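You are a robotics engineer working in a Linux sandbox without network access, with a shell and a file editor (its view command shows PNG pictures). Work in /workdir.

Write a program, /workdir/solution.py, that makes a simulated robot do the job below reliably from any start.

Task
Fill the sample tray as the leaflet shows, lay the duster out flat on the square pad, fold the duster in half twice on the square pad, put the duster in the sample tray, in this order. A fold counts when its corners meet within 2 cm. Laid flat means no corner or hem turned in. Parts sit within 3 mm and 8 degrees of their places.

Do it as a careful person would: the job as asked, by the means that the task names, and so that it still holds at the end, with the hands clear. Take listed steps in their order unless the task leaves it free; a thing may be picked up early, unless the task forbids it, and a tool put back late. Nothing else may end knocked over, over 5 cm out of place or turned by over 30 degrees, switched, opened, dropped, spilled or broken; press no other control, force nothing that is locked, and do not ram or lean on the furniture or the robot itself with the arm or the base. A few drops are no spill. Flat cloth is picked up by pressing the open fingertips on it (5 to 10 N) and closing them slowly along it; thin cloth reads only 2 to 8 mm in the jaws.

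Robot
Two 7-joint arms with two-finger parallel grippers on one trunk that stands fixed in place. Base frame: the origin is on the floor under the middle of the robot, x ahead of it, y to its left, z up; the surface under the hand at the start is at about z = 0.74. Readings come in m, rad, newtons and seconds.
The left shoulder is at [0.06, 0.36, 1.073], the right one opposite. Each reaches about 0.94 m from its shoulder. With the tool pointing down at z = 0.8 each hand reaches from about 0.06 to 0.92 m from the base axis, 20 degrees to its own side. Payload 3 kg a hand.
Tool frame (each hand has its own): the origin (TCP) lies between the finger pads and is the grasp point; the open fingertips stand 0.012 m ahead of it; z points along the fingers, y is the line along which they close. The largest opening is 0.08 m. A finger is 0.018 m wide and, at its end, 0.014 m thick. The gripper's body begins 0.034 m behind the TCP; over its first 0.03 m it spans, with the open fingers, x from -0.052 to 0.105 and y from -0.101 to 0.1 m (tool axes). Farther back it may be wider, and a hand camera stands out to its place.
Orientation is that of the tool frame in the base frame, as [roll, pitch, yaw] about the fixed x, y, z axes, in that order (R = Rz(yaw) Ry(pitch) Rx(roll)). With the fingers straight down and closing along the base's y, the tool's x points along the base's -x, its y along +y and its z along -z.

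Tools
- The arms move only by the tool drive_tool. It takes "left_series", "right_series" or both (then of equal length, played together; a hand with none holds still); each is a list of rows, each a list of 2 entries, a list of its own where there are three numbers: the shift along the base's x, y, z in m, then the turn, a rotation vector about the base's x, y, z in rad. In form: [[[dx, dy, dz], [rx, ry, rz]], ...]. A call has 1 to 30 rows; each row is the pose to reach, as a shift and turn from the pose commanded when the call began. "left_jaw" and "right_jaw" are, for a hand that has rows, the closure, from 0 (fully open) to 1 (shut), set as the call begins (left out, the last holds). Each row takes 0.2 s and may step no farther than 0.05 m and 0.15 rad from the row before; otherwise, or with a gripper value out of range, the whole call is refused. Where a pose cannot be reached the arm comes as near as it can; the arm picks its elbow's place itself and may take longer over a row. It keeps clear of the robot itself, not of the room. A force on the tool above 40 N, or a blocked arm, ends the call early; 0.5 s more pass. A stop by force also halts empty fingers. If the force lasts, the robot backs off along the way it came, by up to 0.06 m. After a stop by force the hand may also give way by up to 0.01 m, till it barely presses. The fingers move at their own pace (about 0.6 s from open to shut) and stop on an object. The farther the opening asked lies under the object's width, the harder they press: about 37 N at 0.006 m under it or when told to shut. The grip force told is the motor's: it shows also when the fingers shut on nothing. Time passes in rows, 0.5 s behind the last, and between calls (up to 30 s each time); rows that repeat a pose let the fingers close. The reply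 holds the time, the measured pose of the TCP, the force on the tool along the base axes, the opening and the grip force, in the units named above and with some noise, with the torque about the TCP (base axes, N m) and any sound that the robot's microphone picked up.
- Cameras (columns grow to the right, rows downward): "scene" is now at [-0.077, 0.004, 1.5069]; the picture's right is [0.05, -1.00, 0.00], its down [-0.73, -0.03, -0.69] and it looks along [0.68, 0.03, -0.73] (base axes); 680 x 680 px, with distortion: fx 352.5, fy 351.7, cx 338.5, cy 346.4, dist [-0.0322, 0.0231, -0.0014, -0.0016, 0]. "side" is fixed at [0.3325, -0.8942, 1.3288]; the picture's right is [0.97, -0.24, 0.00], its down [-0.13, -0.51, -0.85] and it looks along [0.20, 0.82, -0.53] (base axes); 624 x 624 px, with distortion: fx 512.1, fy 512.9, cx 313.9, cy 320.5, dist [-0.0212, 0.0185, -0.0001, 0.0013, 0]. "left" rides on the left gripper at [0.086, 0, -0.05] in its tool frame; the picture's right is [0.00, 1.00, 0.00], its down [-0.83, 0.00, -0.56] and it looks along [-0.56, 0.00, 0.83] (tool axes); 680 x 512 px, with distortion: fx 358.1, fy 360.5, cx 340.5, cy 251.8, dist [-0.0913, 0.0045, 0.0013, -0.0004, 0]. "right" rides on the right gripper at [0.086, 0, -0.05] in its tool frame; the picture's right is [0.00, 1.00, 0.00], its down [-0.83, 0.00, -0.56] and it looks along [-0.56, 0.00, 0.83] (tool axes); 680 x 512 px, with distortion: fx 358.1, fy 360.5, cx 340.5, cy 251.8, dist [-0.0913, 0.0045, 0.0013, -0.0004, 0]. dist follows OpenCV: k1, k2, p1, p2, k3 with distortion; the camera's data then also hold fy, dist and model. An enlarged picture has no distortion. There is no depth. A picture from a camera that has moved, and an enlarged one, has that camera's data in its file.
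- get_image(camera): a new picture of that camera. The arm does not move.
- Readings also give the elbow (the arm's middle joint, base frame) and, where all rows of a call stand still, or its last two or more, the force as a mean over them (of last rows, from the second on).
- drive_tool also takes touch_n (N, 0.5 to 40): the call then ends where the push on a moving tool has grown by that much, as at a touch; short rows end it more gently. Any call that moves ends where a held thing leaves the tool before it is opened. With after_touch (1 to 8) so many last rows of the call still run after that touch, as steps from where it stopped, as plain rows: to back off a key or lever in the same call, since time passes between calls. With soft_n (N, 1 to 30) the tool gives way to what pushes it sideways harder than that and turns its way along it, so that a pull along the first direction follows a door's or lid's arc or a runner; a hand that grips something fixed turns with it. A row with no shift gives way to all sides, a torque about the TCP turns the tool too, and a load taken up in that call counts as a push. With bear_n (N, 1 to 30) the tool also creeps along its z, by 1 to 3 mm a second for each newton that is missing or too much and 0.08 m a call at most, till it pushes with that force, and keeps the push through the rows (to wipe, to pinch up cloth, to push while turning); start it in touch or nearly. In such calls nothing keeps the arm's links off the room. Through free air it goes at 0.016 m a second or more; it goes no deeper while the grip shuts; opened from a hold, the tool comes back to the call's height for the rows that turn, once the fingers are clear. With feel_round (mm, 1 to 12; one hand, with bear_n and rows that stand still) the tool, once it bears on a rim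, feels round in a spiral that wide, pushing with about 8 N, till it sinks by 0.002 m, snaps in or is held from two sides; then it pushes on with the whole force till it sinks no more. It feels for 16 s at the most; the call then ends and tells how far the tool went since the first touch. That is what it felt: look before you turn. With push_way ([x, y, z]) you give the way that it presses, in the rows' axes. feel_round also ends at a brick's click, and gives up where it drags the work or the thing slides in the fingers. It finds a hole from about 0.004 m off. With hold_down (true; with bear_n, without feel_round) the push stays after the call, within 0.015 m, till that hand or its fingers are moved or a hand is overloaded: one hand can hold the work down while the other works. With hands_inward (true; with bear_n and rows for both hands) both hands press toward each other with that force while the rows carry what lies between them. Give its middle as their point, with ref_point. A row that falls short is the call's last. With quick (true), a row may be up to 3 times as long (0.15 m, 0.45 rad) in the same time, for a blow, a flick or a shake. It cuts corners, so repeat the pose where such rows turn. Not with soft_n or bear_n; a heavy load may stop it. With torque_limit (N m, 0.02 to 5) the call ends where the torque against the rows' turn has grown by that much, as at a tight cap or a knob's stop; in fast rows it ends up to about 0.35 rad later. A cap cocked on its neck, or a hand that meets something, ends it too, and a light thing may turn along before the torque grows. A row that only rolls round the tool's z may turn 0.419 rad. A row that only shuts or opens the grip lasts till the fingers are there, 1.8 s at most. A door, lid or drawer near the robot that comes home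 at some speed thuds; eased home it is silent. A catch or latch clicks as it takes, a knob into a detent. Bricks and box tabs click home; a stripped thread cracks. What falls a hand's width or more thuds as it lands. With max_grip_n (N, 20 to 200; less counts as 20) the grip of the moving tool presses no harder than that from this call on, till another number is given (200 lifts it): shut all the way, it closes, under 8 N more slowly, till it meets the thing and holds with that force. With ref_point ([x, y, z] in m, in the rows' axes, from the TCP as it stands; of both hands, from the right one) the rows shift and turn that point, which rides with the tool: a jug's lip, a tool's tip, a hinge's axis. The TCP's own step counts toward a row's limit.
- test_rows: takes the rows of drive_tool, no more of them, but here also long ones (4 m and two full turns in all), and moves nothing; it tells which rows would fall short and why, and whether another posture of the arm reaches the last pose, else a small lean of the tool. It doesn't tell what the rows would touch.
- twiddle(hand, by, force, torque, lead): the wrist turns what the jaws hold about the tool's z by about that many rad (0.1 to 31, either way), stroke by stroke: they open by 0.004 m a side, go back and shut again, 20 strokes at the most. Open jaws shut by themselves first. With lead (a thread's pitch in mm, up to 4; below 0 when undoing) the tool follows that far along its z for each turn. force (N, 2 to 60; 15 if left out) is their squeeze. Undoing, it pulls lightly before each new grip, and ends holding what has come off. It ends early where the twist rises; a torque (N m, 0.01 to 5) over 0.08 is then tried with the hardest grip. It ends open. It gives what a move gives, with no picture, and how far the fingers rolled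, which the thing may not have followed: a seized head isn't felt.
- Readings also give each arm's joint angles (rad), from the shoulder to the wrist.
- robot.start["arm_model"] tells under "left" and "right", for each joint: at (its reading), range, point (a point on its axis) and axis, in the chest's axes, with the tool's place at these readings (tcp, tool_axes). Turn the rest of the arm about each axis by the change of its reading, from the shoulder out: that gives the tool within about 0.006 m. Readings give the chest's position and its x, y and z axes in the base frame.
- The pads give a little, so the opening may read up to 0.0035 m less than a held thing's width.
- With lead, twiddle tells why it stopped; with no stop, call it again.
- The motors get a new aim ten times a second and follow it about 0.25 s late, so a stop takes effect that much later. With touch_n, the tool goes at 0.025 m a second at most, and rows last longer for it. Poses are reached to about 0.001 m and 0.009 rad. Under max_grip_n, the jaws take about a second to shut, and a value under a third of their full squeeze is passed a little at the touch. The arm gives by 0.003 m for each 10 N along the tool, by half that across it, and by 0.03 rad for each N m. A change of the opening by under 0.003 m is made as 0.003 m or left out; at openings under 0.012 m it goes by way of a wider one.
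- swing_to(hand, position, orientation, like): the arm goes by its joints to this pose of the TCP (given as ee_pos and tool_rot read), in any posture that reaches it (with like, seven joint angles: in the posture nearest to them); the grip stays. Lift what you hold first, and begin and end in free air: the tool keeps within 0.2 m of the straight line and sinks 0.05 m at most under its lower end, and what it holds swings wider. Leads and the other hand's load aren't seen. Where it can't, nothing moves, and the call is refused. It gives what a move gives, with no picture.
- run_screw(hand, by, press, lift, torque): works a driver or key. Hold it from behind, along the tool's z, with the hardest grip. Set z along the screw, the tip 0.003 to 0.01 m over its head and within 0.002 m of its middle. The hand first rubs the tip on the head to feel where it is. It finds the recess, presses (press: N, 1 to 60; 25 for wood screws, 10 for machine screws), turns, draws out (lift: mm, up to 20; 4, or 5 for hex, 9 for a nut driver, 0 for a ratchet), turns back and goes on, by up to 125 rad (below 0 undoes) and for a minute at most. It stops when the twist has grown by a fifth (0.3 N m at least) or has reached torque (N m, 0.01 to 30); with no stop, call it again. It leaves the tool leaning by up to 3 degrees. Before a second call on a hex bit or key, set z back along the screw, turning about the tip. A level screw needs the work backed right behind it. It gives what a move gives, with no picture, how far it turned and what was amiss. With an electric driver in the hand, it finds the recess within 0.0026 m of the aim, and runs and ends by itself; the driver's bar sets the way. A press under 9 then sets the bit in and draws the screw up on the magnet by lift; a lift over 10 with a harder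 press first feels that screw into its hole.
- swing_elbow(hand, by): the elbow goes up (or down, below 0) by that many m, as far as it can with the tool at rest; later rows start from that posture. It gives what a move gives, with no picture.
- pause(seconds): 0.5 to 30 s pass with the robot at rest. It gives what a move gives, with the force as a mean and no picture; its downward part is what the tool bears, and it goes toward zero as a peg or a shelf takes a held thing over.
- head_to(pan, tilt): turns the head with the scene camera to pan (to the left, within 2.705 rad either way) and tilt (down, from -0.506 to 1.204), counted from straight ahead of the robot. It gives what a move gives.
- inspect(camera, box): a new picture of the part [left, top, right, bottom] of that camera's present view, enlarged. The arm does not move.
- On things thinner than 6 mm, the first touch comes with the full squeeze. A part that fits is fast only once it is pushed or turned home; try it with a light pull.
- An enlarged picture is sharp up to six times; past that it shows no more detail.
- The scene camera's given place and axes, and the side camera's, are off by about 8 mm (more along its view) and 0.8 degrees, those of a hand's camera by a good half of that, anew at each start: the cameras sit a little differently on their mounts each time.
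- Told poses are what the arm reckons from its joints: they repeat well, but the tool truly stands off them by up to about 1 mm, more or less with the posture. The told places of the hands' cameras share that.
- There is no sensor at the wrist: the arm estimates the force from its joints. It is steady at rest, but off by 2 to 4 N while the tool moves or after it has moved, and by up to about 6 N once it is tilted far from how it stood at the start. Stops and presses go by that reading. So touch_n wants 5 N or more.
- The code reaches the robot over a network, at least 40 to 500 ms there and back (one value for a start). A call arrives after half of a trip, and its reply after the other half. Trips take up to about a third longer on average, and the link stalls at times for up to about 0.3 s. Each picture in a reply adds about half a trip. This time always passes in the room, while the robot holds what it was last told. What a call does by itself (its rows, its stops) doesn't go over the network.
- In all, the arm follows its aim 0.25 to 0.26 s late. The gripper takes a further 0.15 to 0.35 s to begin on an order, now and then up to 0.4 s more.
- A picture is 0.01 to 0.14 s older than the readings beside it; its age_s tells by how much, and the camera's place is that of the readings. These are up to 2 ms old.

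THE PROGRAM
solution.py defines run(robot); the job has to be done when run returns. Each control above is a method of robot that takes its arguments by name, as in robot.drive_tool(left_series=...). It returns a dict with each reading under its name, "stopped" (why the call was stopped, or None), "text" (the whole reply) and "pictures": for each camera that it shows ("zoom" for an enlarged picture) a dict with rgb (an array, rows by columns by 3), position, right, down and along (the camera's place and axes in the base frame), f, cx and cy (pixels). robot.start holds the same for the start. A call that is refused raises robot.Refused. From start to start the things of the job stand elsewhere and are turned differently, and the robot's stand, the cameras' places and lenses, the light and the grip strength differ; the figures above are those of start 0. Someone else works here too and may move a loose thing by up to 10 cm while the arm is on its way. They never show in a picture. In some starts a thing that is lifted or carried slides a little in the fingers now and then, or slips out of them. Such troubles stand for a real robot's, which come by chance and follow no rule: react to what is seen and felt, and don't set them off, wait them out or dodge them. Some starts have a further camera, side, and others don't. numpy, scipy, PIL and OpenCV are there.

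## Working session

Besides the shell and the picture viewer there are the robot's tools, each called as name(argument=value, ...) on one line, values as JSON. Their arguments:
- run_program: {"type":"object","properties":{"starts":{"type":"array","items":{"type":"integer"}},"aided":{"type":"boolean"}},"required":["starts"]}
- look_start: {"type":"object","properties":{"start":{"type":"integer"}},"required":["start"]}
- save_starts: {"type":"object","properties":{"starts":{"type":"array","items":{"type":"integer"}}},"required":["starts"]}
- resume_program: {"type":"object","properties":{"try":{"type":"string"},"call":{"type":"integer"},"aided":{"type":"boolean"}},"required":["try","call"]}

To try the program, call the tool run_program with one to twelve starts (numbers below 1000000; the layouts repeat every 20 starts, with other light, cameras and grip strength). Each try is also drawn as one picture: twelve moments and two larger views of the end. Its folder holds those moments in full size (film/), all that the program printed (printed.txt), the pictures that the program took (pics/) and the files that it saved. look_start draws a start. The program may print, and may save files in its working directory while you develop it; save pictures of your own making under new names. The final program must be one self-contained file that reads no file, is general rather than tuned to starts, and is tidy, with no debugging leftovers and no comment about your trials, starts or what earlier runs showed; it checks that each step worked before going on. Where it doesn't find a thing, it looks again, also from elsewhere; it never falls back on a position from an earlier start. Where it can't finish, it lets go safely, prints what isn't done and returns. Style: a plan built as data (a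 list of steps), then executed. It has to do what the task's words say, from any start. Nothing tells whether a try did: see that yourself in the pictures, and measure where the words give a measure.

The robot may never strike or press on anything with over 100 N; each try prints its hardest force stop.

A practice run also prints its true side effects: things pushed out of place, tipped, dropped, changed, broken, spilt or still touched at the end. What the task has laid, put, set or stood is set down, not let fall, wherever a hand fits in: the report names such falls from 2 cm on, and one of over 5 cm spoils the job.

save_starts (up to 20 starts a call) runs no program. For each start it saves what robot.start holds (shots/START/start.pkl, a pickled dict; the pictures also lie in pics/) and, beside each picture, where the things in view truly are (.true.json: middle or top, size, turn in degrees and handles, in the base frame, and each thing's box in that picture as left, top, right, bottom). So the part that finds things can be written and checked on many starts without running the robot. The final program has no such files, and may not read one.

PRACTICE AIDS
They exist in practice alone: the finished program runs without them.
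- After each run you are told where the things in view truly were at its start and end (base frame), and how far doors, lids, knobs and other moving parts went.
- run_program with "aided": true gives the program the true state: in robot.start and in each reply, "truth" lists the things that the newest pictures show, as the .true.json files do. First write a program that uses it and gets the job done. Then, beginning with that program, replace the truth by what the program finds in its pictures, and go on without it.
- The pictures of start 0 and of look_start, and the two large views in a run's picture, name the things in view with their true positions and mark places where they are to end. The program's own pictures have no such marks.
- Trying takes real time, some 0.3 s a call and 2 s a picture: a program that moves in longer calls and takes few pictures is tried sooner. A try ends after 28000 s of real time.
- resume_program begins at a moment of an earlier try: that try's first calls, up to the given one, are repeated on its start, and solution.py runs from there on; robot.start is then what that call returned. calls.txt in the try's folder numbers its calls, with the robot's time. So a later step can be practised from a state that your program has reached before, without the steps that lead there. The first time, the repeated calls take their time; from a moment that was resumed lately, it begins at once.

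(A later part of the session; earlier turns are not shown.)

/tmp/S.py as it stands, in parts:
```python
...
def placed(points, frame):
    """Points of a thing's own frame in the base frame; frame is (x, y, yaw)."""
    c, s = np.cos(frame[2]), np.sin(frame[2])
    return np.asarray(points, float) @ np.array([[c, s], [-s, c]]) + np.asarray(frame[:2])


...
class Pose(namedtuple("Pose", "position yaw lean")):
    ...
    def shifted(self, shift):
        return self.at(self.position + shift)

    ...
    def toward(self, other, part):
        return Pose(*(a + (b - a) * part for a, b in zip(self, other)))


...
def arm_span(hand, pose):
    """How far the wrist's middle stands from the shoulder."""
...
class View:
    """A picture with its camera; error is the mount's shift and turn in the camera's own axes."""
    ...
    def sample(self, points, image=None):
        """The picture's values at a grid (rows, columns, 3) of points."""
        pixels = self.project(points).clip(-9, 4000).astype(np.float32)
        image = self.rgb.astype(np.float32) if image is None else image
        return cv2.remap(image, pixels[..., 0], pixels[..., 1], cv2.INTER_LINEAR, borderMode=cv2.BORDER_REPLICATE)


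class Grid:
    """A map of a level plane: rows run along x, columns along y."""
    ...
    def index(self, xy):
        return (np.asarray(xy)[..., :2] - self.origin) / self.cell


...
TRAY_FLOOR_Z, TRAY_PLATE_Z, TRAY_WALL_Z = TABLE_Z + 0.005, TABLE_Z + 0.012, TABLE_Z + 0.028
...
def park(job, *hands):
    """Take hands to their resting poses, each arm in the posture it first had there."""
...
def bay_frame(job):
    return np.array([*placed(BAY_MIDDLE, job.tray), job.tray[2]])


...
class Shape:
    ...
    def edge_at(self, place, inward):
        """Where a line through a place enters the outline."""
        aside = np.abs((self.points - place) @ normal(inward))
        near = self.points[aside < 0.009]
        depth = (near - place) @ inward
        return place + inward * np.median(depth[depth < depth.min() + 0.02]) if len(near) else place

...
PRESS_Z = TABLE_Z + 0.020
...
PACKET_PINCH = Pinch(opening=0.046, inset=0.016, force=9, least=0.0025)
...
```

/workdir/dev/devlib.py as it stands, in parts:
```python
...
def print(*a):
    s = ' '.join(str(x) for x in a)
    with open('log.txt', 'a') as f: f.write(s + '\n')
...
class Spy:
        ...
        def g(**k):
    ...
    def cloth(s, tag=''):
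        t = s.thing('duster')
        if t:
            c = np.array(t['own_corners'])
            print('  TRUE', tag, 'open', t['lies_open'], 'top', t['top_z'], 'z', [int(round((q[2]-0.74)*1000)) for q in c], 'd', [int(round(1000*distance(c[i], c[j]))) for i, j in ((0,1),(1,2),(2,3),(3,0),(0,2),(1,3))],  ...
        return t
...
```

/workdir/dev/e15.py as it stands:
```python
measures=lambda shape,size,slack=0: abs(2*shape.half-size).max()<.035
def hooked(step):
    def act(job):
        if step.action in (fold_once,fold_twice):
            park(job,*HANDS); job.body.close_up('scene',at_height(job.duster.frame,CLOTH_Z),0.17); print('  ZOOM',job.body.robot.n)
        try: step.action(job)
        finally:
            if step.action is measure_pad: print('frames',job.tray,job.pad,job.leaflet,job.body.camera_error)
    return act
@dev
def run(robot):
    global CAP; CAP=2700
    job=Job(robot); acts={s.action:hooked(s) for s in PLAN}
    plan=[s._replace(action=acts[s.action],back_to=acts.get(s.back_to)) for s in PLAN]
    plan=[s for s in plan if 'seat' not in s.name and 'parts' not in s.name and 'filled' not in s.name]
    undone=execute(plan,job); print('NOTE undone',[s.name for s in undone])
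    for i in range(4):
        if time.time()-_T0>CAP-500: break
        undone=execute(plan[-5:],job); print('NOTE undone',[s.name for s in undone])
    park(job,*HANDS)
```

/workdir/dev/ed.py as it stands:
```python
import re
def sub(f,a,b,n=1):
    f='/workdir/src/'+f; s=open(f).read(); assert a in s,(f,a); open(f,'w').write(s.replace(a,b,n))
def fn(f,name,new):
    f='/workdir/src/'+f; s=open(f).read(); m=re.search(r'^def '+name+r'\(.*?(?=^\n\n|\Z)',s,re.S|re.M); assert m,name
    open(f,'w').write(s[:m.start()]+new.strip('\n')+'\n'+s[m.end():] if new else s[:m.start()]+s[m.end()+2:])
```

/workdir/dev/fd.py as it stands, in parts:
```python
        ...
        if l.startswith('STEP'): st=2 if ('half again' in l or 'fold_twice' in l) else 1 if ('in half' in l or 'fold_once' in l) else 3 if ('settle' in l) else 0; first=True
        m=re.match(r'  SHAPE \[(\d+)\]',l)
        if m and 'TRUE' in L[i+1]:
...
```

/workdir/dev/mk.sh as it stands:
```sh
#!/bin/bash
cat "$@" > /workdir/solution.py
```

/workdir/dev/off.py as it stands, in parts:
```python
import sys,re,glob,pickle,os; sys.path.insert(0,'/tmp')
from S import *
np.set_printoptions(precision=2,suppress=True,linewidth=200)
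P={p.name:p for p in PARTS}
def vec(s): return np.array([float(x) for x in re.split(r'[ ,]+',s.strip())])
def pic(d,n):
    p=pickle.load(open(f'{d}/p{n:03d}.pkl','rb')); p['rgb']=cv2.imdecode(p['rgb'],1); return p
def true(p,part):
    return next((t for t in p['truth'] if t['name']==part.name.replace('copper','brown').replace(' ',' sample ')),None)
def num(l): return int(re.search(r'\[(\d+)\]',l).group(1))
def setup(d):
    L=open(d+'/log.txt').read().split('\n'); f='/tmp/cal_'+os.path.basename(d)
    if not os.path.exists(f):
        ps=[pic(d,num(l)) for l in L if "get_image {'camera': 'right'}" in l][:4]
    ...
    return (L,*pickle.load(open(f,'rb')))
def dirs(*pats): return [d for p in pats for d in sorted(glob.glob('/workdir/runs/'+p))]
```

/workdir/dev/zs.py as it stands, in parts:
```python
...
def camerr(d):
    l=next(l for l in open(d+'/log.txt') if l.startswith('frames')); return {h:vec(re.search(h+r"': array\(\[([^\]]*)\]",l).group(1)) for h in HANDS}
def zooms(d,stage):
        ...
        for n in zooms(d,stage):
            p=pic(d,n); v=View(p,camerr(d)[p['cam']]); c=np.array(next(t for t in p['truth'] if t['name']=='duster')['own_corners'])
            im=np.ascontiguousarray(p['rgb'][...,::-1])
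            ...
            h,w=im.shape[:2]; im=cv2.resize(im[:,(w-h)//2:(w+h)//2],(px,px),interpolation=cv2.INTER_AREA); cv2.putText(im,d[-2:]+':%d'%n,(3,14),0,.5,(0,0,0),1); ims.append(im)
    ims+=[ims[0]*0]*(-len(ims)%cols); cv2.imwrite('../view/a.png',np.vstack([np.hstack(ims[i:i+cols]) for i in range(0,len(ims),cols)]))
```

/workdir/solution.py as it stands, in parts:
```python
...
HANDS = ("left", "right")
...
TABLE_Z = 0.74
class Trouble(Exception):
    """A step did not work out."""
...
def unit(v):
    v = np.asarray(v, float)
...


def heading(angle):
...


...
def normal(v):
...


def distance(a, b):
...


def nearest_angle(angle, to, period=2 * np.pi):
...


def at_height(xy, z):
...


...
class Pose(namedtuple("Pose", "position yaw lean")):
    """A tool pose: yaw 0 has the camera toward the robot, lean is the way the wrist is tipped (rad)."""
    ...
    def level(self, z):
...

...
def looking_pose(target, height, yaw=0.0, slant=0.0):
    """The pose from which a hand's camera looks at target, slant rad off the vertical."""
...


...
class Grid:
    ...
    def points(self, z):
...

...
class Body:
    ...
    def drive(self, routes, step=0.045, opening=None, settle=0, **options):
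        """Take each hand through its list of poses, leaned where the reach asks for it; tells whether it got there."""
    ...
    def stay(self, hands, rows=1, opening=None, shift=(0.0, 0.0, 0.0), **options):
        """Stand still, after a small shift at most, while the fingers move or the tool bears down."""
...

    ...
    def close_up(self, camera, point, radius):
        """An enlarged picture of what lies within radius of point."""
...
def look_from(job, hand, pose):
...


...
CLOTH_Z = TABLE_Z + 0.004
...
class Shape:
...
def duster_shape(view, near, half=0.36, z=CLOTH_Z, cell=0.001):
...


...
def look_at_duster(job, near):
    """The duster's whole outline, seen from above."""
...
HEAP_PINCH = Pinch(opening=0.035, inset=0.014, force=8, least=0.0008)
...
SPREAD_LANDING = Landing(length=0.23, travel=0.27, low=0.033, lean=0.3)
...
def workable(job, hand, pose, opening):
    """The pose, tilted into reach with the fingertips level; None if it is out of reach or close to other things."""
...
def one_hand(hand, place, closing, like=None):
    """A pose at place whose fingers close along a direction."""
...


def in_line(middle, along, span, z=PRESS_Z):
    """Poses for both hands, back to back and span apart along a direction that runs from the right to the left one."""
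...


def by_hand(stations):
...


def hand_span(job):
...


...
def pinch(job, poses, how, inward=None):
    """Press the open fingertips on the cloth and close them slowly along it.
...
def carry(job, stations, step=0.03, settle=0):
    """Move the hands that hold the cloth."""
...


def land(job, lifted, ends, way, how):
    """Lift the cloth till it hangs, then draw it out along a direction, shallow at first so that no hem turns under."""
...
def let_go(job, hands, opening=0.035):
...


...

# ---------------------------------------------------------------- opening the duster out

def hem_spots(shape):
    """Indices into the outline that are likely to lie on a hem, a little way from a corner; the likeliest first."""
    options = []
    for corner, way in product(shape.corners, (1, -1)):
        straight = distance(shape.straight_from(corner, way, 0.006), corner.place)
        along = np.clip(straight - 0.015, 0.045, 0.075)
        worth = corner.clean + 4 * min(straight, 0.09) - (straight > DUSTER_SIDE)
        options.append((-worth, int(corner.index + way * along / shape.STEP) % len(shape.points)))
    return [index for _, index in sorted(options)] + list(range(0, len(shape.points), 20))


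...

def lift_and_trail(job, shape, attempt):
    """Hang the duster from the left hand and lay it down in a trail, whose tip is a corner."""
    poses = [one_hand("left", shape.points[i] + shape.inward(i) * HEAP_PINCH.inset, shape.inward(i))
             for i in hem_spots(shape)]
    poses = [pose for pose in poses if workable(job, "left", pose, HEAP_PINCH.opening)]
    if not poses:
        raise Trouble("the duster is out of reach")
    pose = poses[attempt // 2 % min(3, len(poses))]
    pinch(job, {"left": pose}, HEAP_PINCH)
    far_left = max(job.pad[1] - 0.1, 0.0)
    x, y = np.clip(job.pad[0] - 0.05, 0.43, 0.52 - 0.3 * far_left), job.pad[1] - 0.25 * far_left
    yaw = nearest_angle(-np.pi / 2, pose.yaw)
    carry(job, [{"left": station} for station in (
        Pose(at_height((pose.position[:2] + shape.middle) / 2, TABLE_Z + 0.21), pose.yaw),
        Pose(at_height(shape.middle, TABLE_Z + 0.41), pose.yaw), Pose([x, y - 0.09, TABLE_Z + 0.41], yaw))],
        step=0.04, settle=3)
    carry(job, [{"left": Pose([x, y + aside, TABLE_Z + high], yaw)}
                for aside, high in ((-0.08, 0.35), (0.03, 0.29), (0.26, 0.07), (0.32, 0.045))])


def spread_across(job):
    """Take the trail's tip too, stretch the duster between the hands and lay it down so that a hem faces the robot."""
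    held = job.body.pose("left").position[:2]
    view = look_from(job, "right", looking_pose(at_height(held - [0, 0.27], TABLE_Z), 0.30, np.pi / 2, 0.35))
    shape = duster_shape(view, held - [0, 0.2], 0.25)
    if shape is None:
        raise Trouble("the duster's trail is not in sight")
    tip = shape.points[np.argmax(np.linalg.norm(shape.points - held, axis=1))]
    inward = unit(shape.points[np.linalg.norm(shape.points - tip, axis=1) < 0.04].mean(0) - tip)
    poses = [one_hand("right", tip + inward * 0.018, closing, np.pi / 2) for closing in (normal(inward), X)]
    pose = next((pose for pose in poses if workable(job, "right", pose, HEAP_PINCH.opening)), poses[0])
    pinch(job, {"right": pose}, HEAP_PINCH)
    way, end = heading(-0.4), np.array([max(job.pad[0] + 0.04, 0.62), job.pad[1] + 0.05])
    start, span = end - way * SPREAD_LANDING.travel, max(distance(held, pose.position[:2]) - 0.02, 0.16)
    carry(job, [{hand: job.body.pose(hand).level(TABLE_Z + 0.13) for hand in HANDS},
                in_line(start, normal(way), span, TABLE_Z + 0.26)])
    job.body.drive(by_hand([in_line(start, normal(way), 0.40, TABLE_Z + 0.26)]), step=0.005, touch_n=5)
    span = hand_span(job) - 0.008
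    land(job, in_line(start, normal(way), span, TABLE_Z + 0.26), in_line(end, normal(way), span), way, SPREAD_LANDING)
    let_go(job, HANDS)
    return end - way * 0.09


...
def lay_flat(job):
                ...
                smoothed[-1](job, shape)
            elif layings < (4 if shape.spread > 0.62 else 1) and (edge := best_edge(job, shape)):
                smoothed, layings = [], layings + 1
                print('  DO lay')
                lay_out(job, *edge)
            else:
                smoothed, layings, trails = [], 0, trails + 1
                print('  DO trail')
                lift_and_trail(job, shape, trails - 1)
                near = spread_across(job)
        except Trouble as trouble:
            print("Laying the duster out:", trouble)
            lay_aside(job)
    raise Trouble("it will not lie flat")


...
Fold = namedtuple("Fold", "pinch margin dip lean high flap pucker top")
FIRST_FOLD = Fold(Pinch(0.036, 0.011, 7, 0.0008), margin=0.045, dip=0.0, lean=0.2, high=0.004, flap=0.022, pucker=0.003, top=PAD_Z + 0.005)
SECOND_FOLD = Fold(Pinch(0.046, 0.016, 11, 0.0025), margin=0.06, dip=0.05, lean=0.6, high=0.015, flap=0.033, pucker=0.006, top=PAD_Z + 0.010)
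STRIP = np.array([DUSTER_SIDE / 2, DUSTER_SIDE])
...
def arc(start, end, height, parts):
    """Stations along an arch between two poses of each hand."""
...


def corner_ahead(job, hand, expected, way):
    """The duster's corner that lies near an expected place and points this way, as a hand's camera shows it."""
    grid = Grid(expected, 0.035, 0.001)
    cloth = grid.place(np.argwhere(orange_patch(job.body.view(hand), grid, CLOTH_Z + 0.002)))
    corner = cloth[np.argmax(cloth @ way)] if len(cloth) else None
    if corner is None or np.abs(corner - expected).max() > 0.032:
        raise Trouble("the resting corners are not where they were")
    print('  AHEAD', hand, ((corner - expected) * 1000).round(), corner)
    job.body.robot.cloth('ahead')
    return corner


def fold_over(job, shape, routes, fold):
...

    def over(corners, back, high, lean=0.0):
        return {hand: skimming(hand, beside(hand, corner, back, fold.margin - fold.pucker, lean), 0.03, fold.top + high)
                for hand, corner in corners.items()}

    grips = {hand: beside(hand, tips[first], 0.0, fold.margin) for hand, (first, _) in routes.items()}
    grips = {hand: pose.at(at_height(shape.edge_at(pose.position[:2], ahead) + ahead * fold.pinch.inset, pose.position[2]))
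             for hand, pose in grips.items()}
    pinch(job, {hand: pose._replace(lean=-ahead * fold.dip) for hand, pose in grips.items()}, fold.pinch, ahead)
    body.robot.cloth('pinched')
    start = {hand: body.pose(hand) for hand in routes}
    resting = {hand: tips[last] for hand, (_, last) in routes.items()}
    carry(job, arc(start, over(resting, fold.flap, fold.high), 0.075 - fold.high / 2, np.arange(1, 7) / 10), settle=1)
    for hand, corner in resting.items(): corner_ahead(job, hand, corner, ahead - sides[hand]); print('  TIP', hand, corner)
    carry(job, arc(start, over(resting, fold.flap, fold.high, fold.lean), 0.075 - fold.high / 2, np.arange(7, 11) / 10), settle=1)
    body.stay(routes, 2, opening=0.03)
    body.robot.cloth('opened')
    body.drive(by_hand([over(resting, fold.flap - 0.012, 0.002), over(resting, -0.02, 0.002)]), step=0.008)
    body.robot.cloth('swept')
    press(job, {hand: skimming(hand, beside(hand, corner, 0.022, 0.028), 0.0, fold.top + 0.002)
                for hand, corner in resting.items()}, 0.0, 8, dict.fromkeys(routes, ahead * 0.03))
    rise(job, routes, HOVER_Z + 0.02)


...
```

```bash
cd /workdir/dev; sed -i "s#f='/workdir/src/'+f;#f='/workdir/src/'+f.replace('.py','')+'.py';#" ed.py; python - <<'E'
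from ed import *
fn('g_cloth','lift_and_trail','''def lift_and_trail(job, shape, spots):
    """Hang the duster from the left hand, by the first of these spots that it can pinch, and lay it down in a trail."""
    poses = (one_hand("left", shape.points[i] + shape.inward(i) * HEAP_PINCH.inset, shape.inward(i)) for i in spots)
    pose = next((pose for pose in poses if workable(job, "left", pose, HEAP_PINCH.opening)), None)
    if pose is None:
        raise Trouble("the duster is out of reach")
    pinch(job, {"left": pose}, HEAP_PINCH)
    far_left = max(job.pad[1] - 0.1, 0.0)
    x, y = np.clip(job.pad[0] - 0.05, 0.43, 0.52 - 0.3 * far_left), job.pad[1] - 0.25 * far_left
    yaw = nearest_angle(-np.pi / 2, pose.yaw)
    carry(job, [{"left": station} for station in (
        Pose(at_height((pose.position[:2] + shape.middle) / 2, TABLE_Z + 0.21), pose.yaw),
        Pose(at_height(shape.middle, TABLE_Z + 0.41), pose.yaw), Pose([x, y - 0.09, TABLE_Z + 0.41], yaw))],
        step=0.04, settle=3)
    carry(job, [{"left": Pose([x, y + aside, TABLE_Z + high], yaw)}
                for aside, high in ((-0.08, 0.35), (0.03, 0.29), (0.26, 0.07), (0.32, 0.045))])


def see_trail(job):
    """The trail's tip, which is a corner of the duster, the way into the cloth from there, and the trail's length."""
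    held = job.body.pose("left").position[:2]
    view = look_from(job, "right", looking_pose(at_height(held - [0, 0.27], TABLE_Z), 0.30, np.pi / 2, 0.35))
    shape = duster_shape(view, held - [0, 0.2], 0.25)
    if shape is None:
        raise Trouble("the duster's trail is not in sight")
    tip = shape.points[np.argmax(np.linalg.norm(shape.points - held, axis=1))]
    near_tip = shape.points[np.linalg.norm(shape.points - tip, axis=1) < 0.04]
    print('  NOTE trail', round(distance(tip, held), 3))
    return tip, unit(near_tip.mean(0) - tip), distance(tip, held)
''')
fn('g_cloth','spread_across','''def spread_across(job, tip, inward, length):
    """Take the trail's tip too, stretch the duster between the hands and lay it down so that a hem faces the robot."""
    poses = [one_hand("right", tip + inward * 0.018, closing, np.pi / 2) for closing in (normal(inward), X)]
    pose = next((pose for pose in poses if workable(job, "right", pose, HEAP_PINCH.opening)), poses[0])
    pinch(job, {"right": pose}, HEAP_PINCH)
    way, end = heading(-0.4), np.array([max(job.pad[0] + 0.04, 0.62), job.pad[1] + 0.05])
    start = end - way * SPREAD_LANDING.travel
    carry(job, [{hand: job.body.pose(hand).level(TABLE_Z + 0.13) for hand in HANDS},
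                in_line(start, normal(way), length - 0.035, TABLE_Z + 0.26)])
    job.body.drive(by_hand([in_line(start, normal(way), 0.40, TABLE_Z + 0.26)]), step=0.005, touch_n=5)
    span = hand_span(job) - 0.008
    land(job, in_line(start, normal(way), span, TABLE_Z + 0.26), in_line(end, normal(way), span), way, SPREAD_LANDING)
    let_go(job, HANDS)
    return end - way * 0.09


def open_out(job, shape, attempt):
    """Trail the duster till it hangs by a hem near a corner, then spread it; gives the place where it lies.

    A short trail is a bundle, which falls open when hung by its tip; a long one hangs by a corner.
    """
    spots = hem_spots(shape)[attempt // 2 % 3:]
    for _ in range(4):
        lift_and_trail(job, shape, spots)
        tip, inward, length = see_trail(job)
        if SHORT_TRAIL < length < LONG_TRAIL:
            return spread_across(job, tip, inward, length)
        let_go(job, ["left"])
        shape = look_at_duster(job, tip + Y * length / 2)
        spots = np.argsort(np.abs(np.linalg.norm(shape.points - tip, axis=1) - HEM_SPOT * (length > SHORT_TRAIL)))
    return shape.middle
''')
sub('g_cloth','''                lift_and_trail(job, shape, trails - 1)
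                near = spread_across(job)''','''                near = open_out(job, shape, trails - 1)''')
sub('g_cloth','''opening the duster out

''','''opening the duster out

HEM_SPOT = 0.08
SHORT_TRAIL, LONG_TRAIL = 0.245, 0.305


''')
sub('g_cloth','0.045, 0.075)','0.045, HEM_SPOT)')
sub('h_fold','flap=0.022','flap=0.024')
sub('h_fold','flap=0.033, pucker=0.006','flap=0.038, pucker=0.0')
sub('h_fold','''    for hand, corner in resting.items(): corner_ahead(job, hand, corner, ahead - sides[hand]); print('  TIP', hand, corner)
''','')
sub('h_fold','''    body.stay(routes, 2, opening=0.03)
''','''    body.close_up("scene", at_height(shape.frame, CLOTH_Z), 0.17); body.robot.cloth('held')
    body.stay(routes, 2, opening=0.03)
''')
sub('h_fold','''    pinch(job, {hand: pose._replace(lean=-ahead''','''    body.robot.cloth('before'); print('  TIPS', tips.ravel())
    pinch(job, {hand: pose._replace(lean=-ahead''')
fn('h_fold','corner_ahead','')
sub('h_fold','''    carry(job, arc(start, over(resting, fold.flap, fold.high), 0.075 - fold.high / 2, np.arange(1, 7) / 10), settle=1)
    carry(job, arc(start, over(resting, fold.flap, fold.high, fold.lean), 0.075 - fold.high / 2, np.arange(7, 11) / 10), settle=1)
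''','''    for lean, parts in ((0.0, np.arange(1, 7) / 10), (fold.lean, np.arange(7, 11) / 10)):
        carry(job, arc(start, over(resting, fold.flap, fold.high, lean), 0.075 - fold.high / 2, parts), settle=1)
''')
E
cd ..; dev/mk.sh src/*.py dev/devlib.py dev/e15.py; python -c "import solution"; grep -n "corner_ahead" solution.py; grep -n -A12 "^def clearance" src/e_parts.py
```

```text
139:def clearance(job, pose, opening, handled):
140-    """The least gap between the hand and the table, the tray, the leaflet and the parts it does not handle."""
141-    points = pose.position + pose.rotation.apply(hand_points(opening))
142-    z = points[:, 2]
143-    standing = [(place, part.kind, floor_at(job, place)) for part, place in job.loose.items() if part != handled]
144-    standing += [(placed(part.hole, job.tray), part.kind, TRAY_FLOOR_Z) for part in job.seated]
145-    gaps = [z - TABLE_Z, leaflet_gap(job, points) - 0.005,
146-            np.maximum(box_gap(job.tray, TRAY_HALF, points), z - TRAY_PLATE_Z + 0.004),
147-            np.maximum(np.abs(box_gap(bay_frame(job), BAY_HALF - 0.007, points)) - 0.012, z - TRAY_WALL_Z)]
148-    gaps += [np.maximum(np.linalg.norm(points[:, :2] - place, axis=1) - kind.radius, z - floor - kind.height)
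149-             for place, kind, floor in standing]
150-    return float(np.min(gaps))
151-
```

```bash
cd /workdir/dev; cat > bay.py <<'E'
from off import *
from zs import camerr
ims=[]
for d in dirs(*sys.argv[2:]):
    L=open(d+'/log.txt').read().split('\n'); st=0; got=[]
    for l in L:
        if l.startswith('STEP'):
            if got: ims.append(got[-1]); got=[]
            st='settle' in l
        m=re.match(r'  SHAPE \[(\d+)\]',l)
        if st and m: got.append((d,int(m[1])))
    if got: ims.append(got[-1])
out=[]
for d,n in ims:
    p=pic(d,n); v=View(p,camerr(d)['right']); c=np.array(next(t for t in p['truth'] if t['name']=='duster')['own_corners']); z=TRAY_FLOOR_Z+.012
    s=duster_shape(v,c.mean(0)[:2],.3,z); g=Grid(s.frame,.13,.001); im=np.ascontiguousarray(v.sample(g.points(z)).astype(np.uint8)[...,::-1])
    for q in s.points[::2]: cv2.circle(im,tuple(int(x) for x in g.index(q)[::-1]),0,(0,255,0),1)
    for q in c: cv2.circle(im,tuple(int(x) for x in g.index(q)[::-1]),2,(255,0,0),1)
    im=np.ascontiguousarray(im[::-1,::-1]); cv2.putText(im,d[-2:]+':%d h%.0f'%(n,1000*max(distance(a[:2],b[:2]) for a in c for b in c)),(3,14),0,.5,(0,255,255),1); out.append(im)
cols=int(sys.argv[1]); out+=[out[0]*0]*(-len(out)%cols); cv2.imwrite('../view/a.png',np.vstack([np.hstack(out[i:i+cols]) for i in range(0,len(out),cols)]))
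E
python bay.py 6 '056_start4[67]' '056_start53' '061*'
```

```text
(no output)
```

View /workdir/view/a.png

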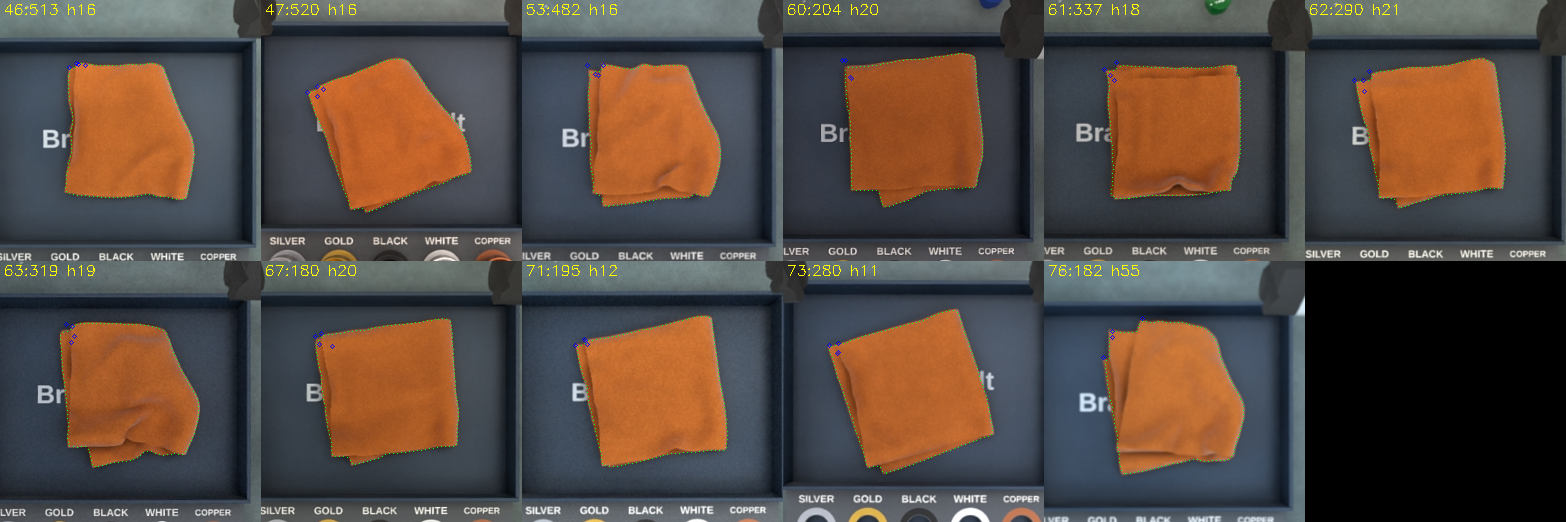

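```bash
cd /workdir/dev; cat >> e15.py <<'E'
import random
def stow2(job):
    body, shape = job.body, job.duster
    v=random.SystemRandom().choice(('mid','mid','high')); print('  NOTE stow',v)
    askew,x,high,aside,turn=dict(mid=(0,0,.075,0,0),high=(.4,.012-shape.half[0],.115,.03,.25))[v]
    inward = heading(shape.frame[2] + np.pi / 2 - askew)
    place = shape.edge_at(placed((x,0.012 - shape.half[1]), shape.frame), inward) + inward * PACKET_PINCH.inset
    start = Pose(at_height(place, PRESS_Z + 0.003), shape.frame[2] - askew, -inward * 0.05)
    end = Pose(at_height(placed((-0.035*(v=='high'), -0.055), bay_frame(job)), TRAY_FLOOR_Z + 0.02), job.tray[2] - askew - turn)
    stations = [start.toward(end, part).level(TABLE_Z + h).shifted([a, 0, 0])._replace(lean=-inward * lean)
                for part, h, a, lean in ((0.08, 0.065, 0, 0.3), (0.4, high, aside*.45, 0.3), (0.62, high, aside*.75, 0.3), (0.8, 0.065, aside, 0.3), (0.93, 0.04, aside/2, 0.2))]
    hand, other = ("right", "left") if arm_span("right", start) < max(0.71,arm_span('left',end)) else ("left", "right")
    park(job, other)
    pinch(job, {hand: start}, PACKET_PINCH, inward)
    body.robot.cloth('pinched')
    carry(job, [{hand: station} for station in stations + [end]], step=0.02)
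    body.robot.cloth('carried')
    body.stay([hand], 3, opening=0.04)
PLAN=[s._replace(action=stow2) if s.action is stow else s for s in PLAN]
E
cd ..; dev/mk.sh src/*.py dev/devlib.py dev/e15.py; python -c "import solution"
```

```text
(no output)
```

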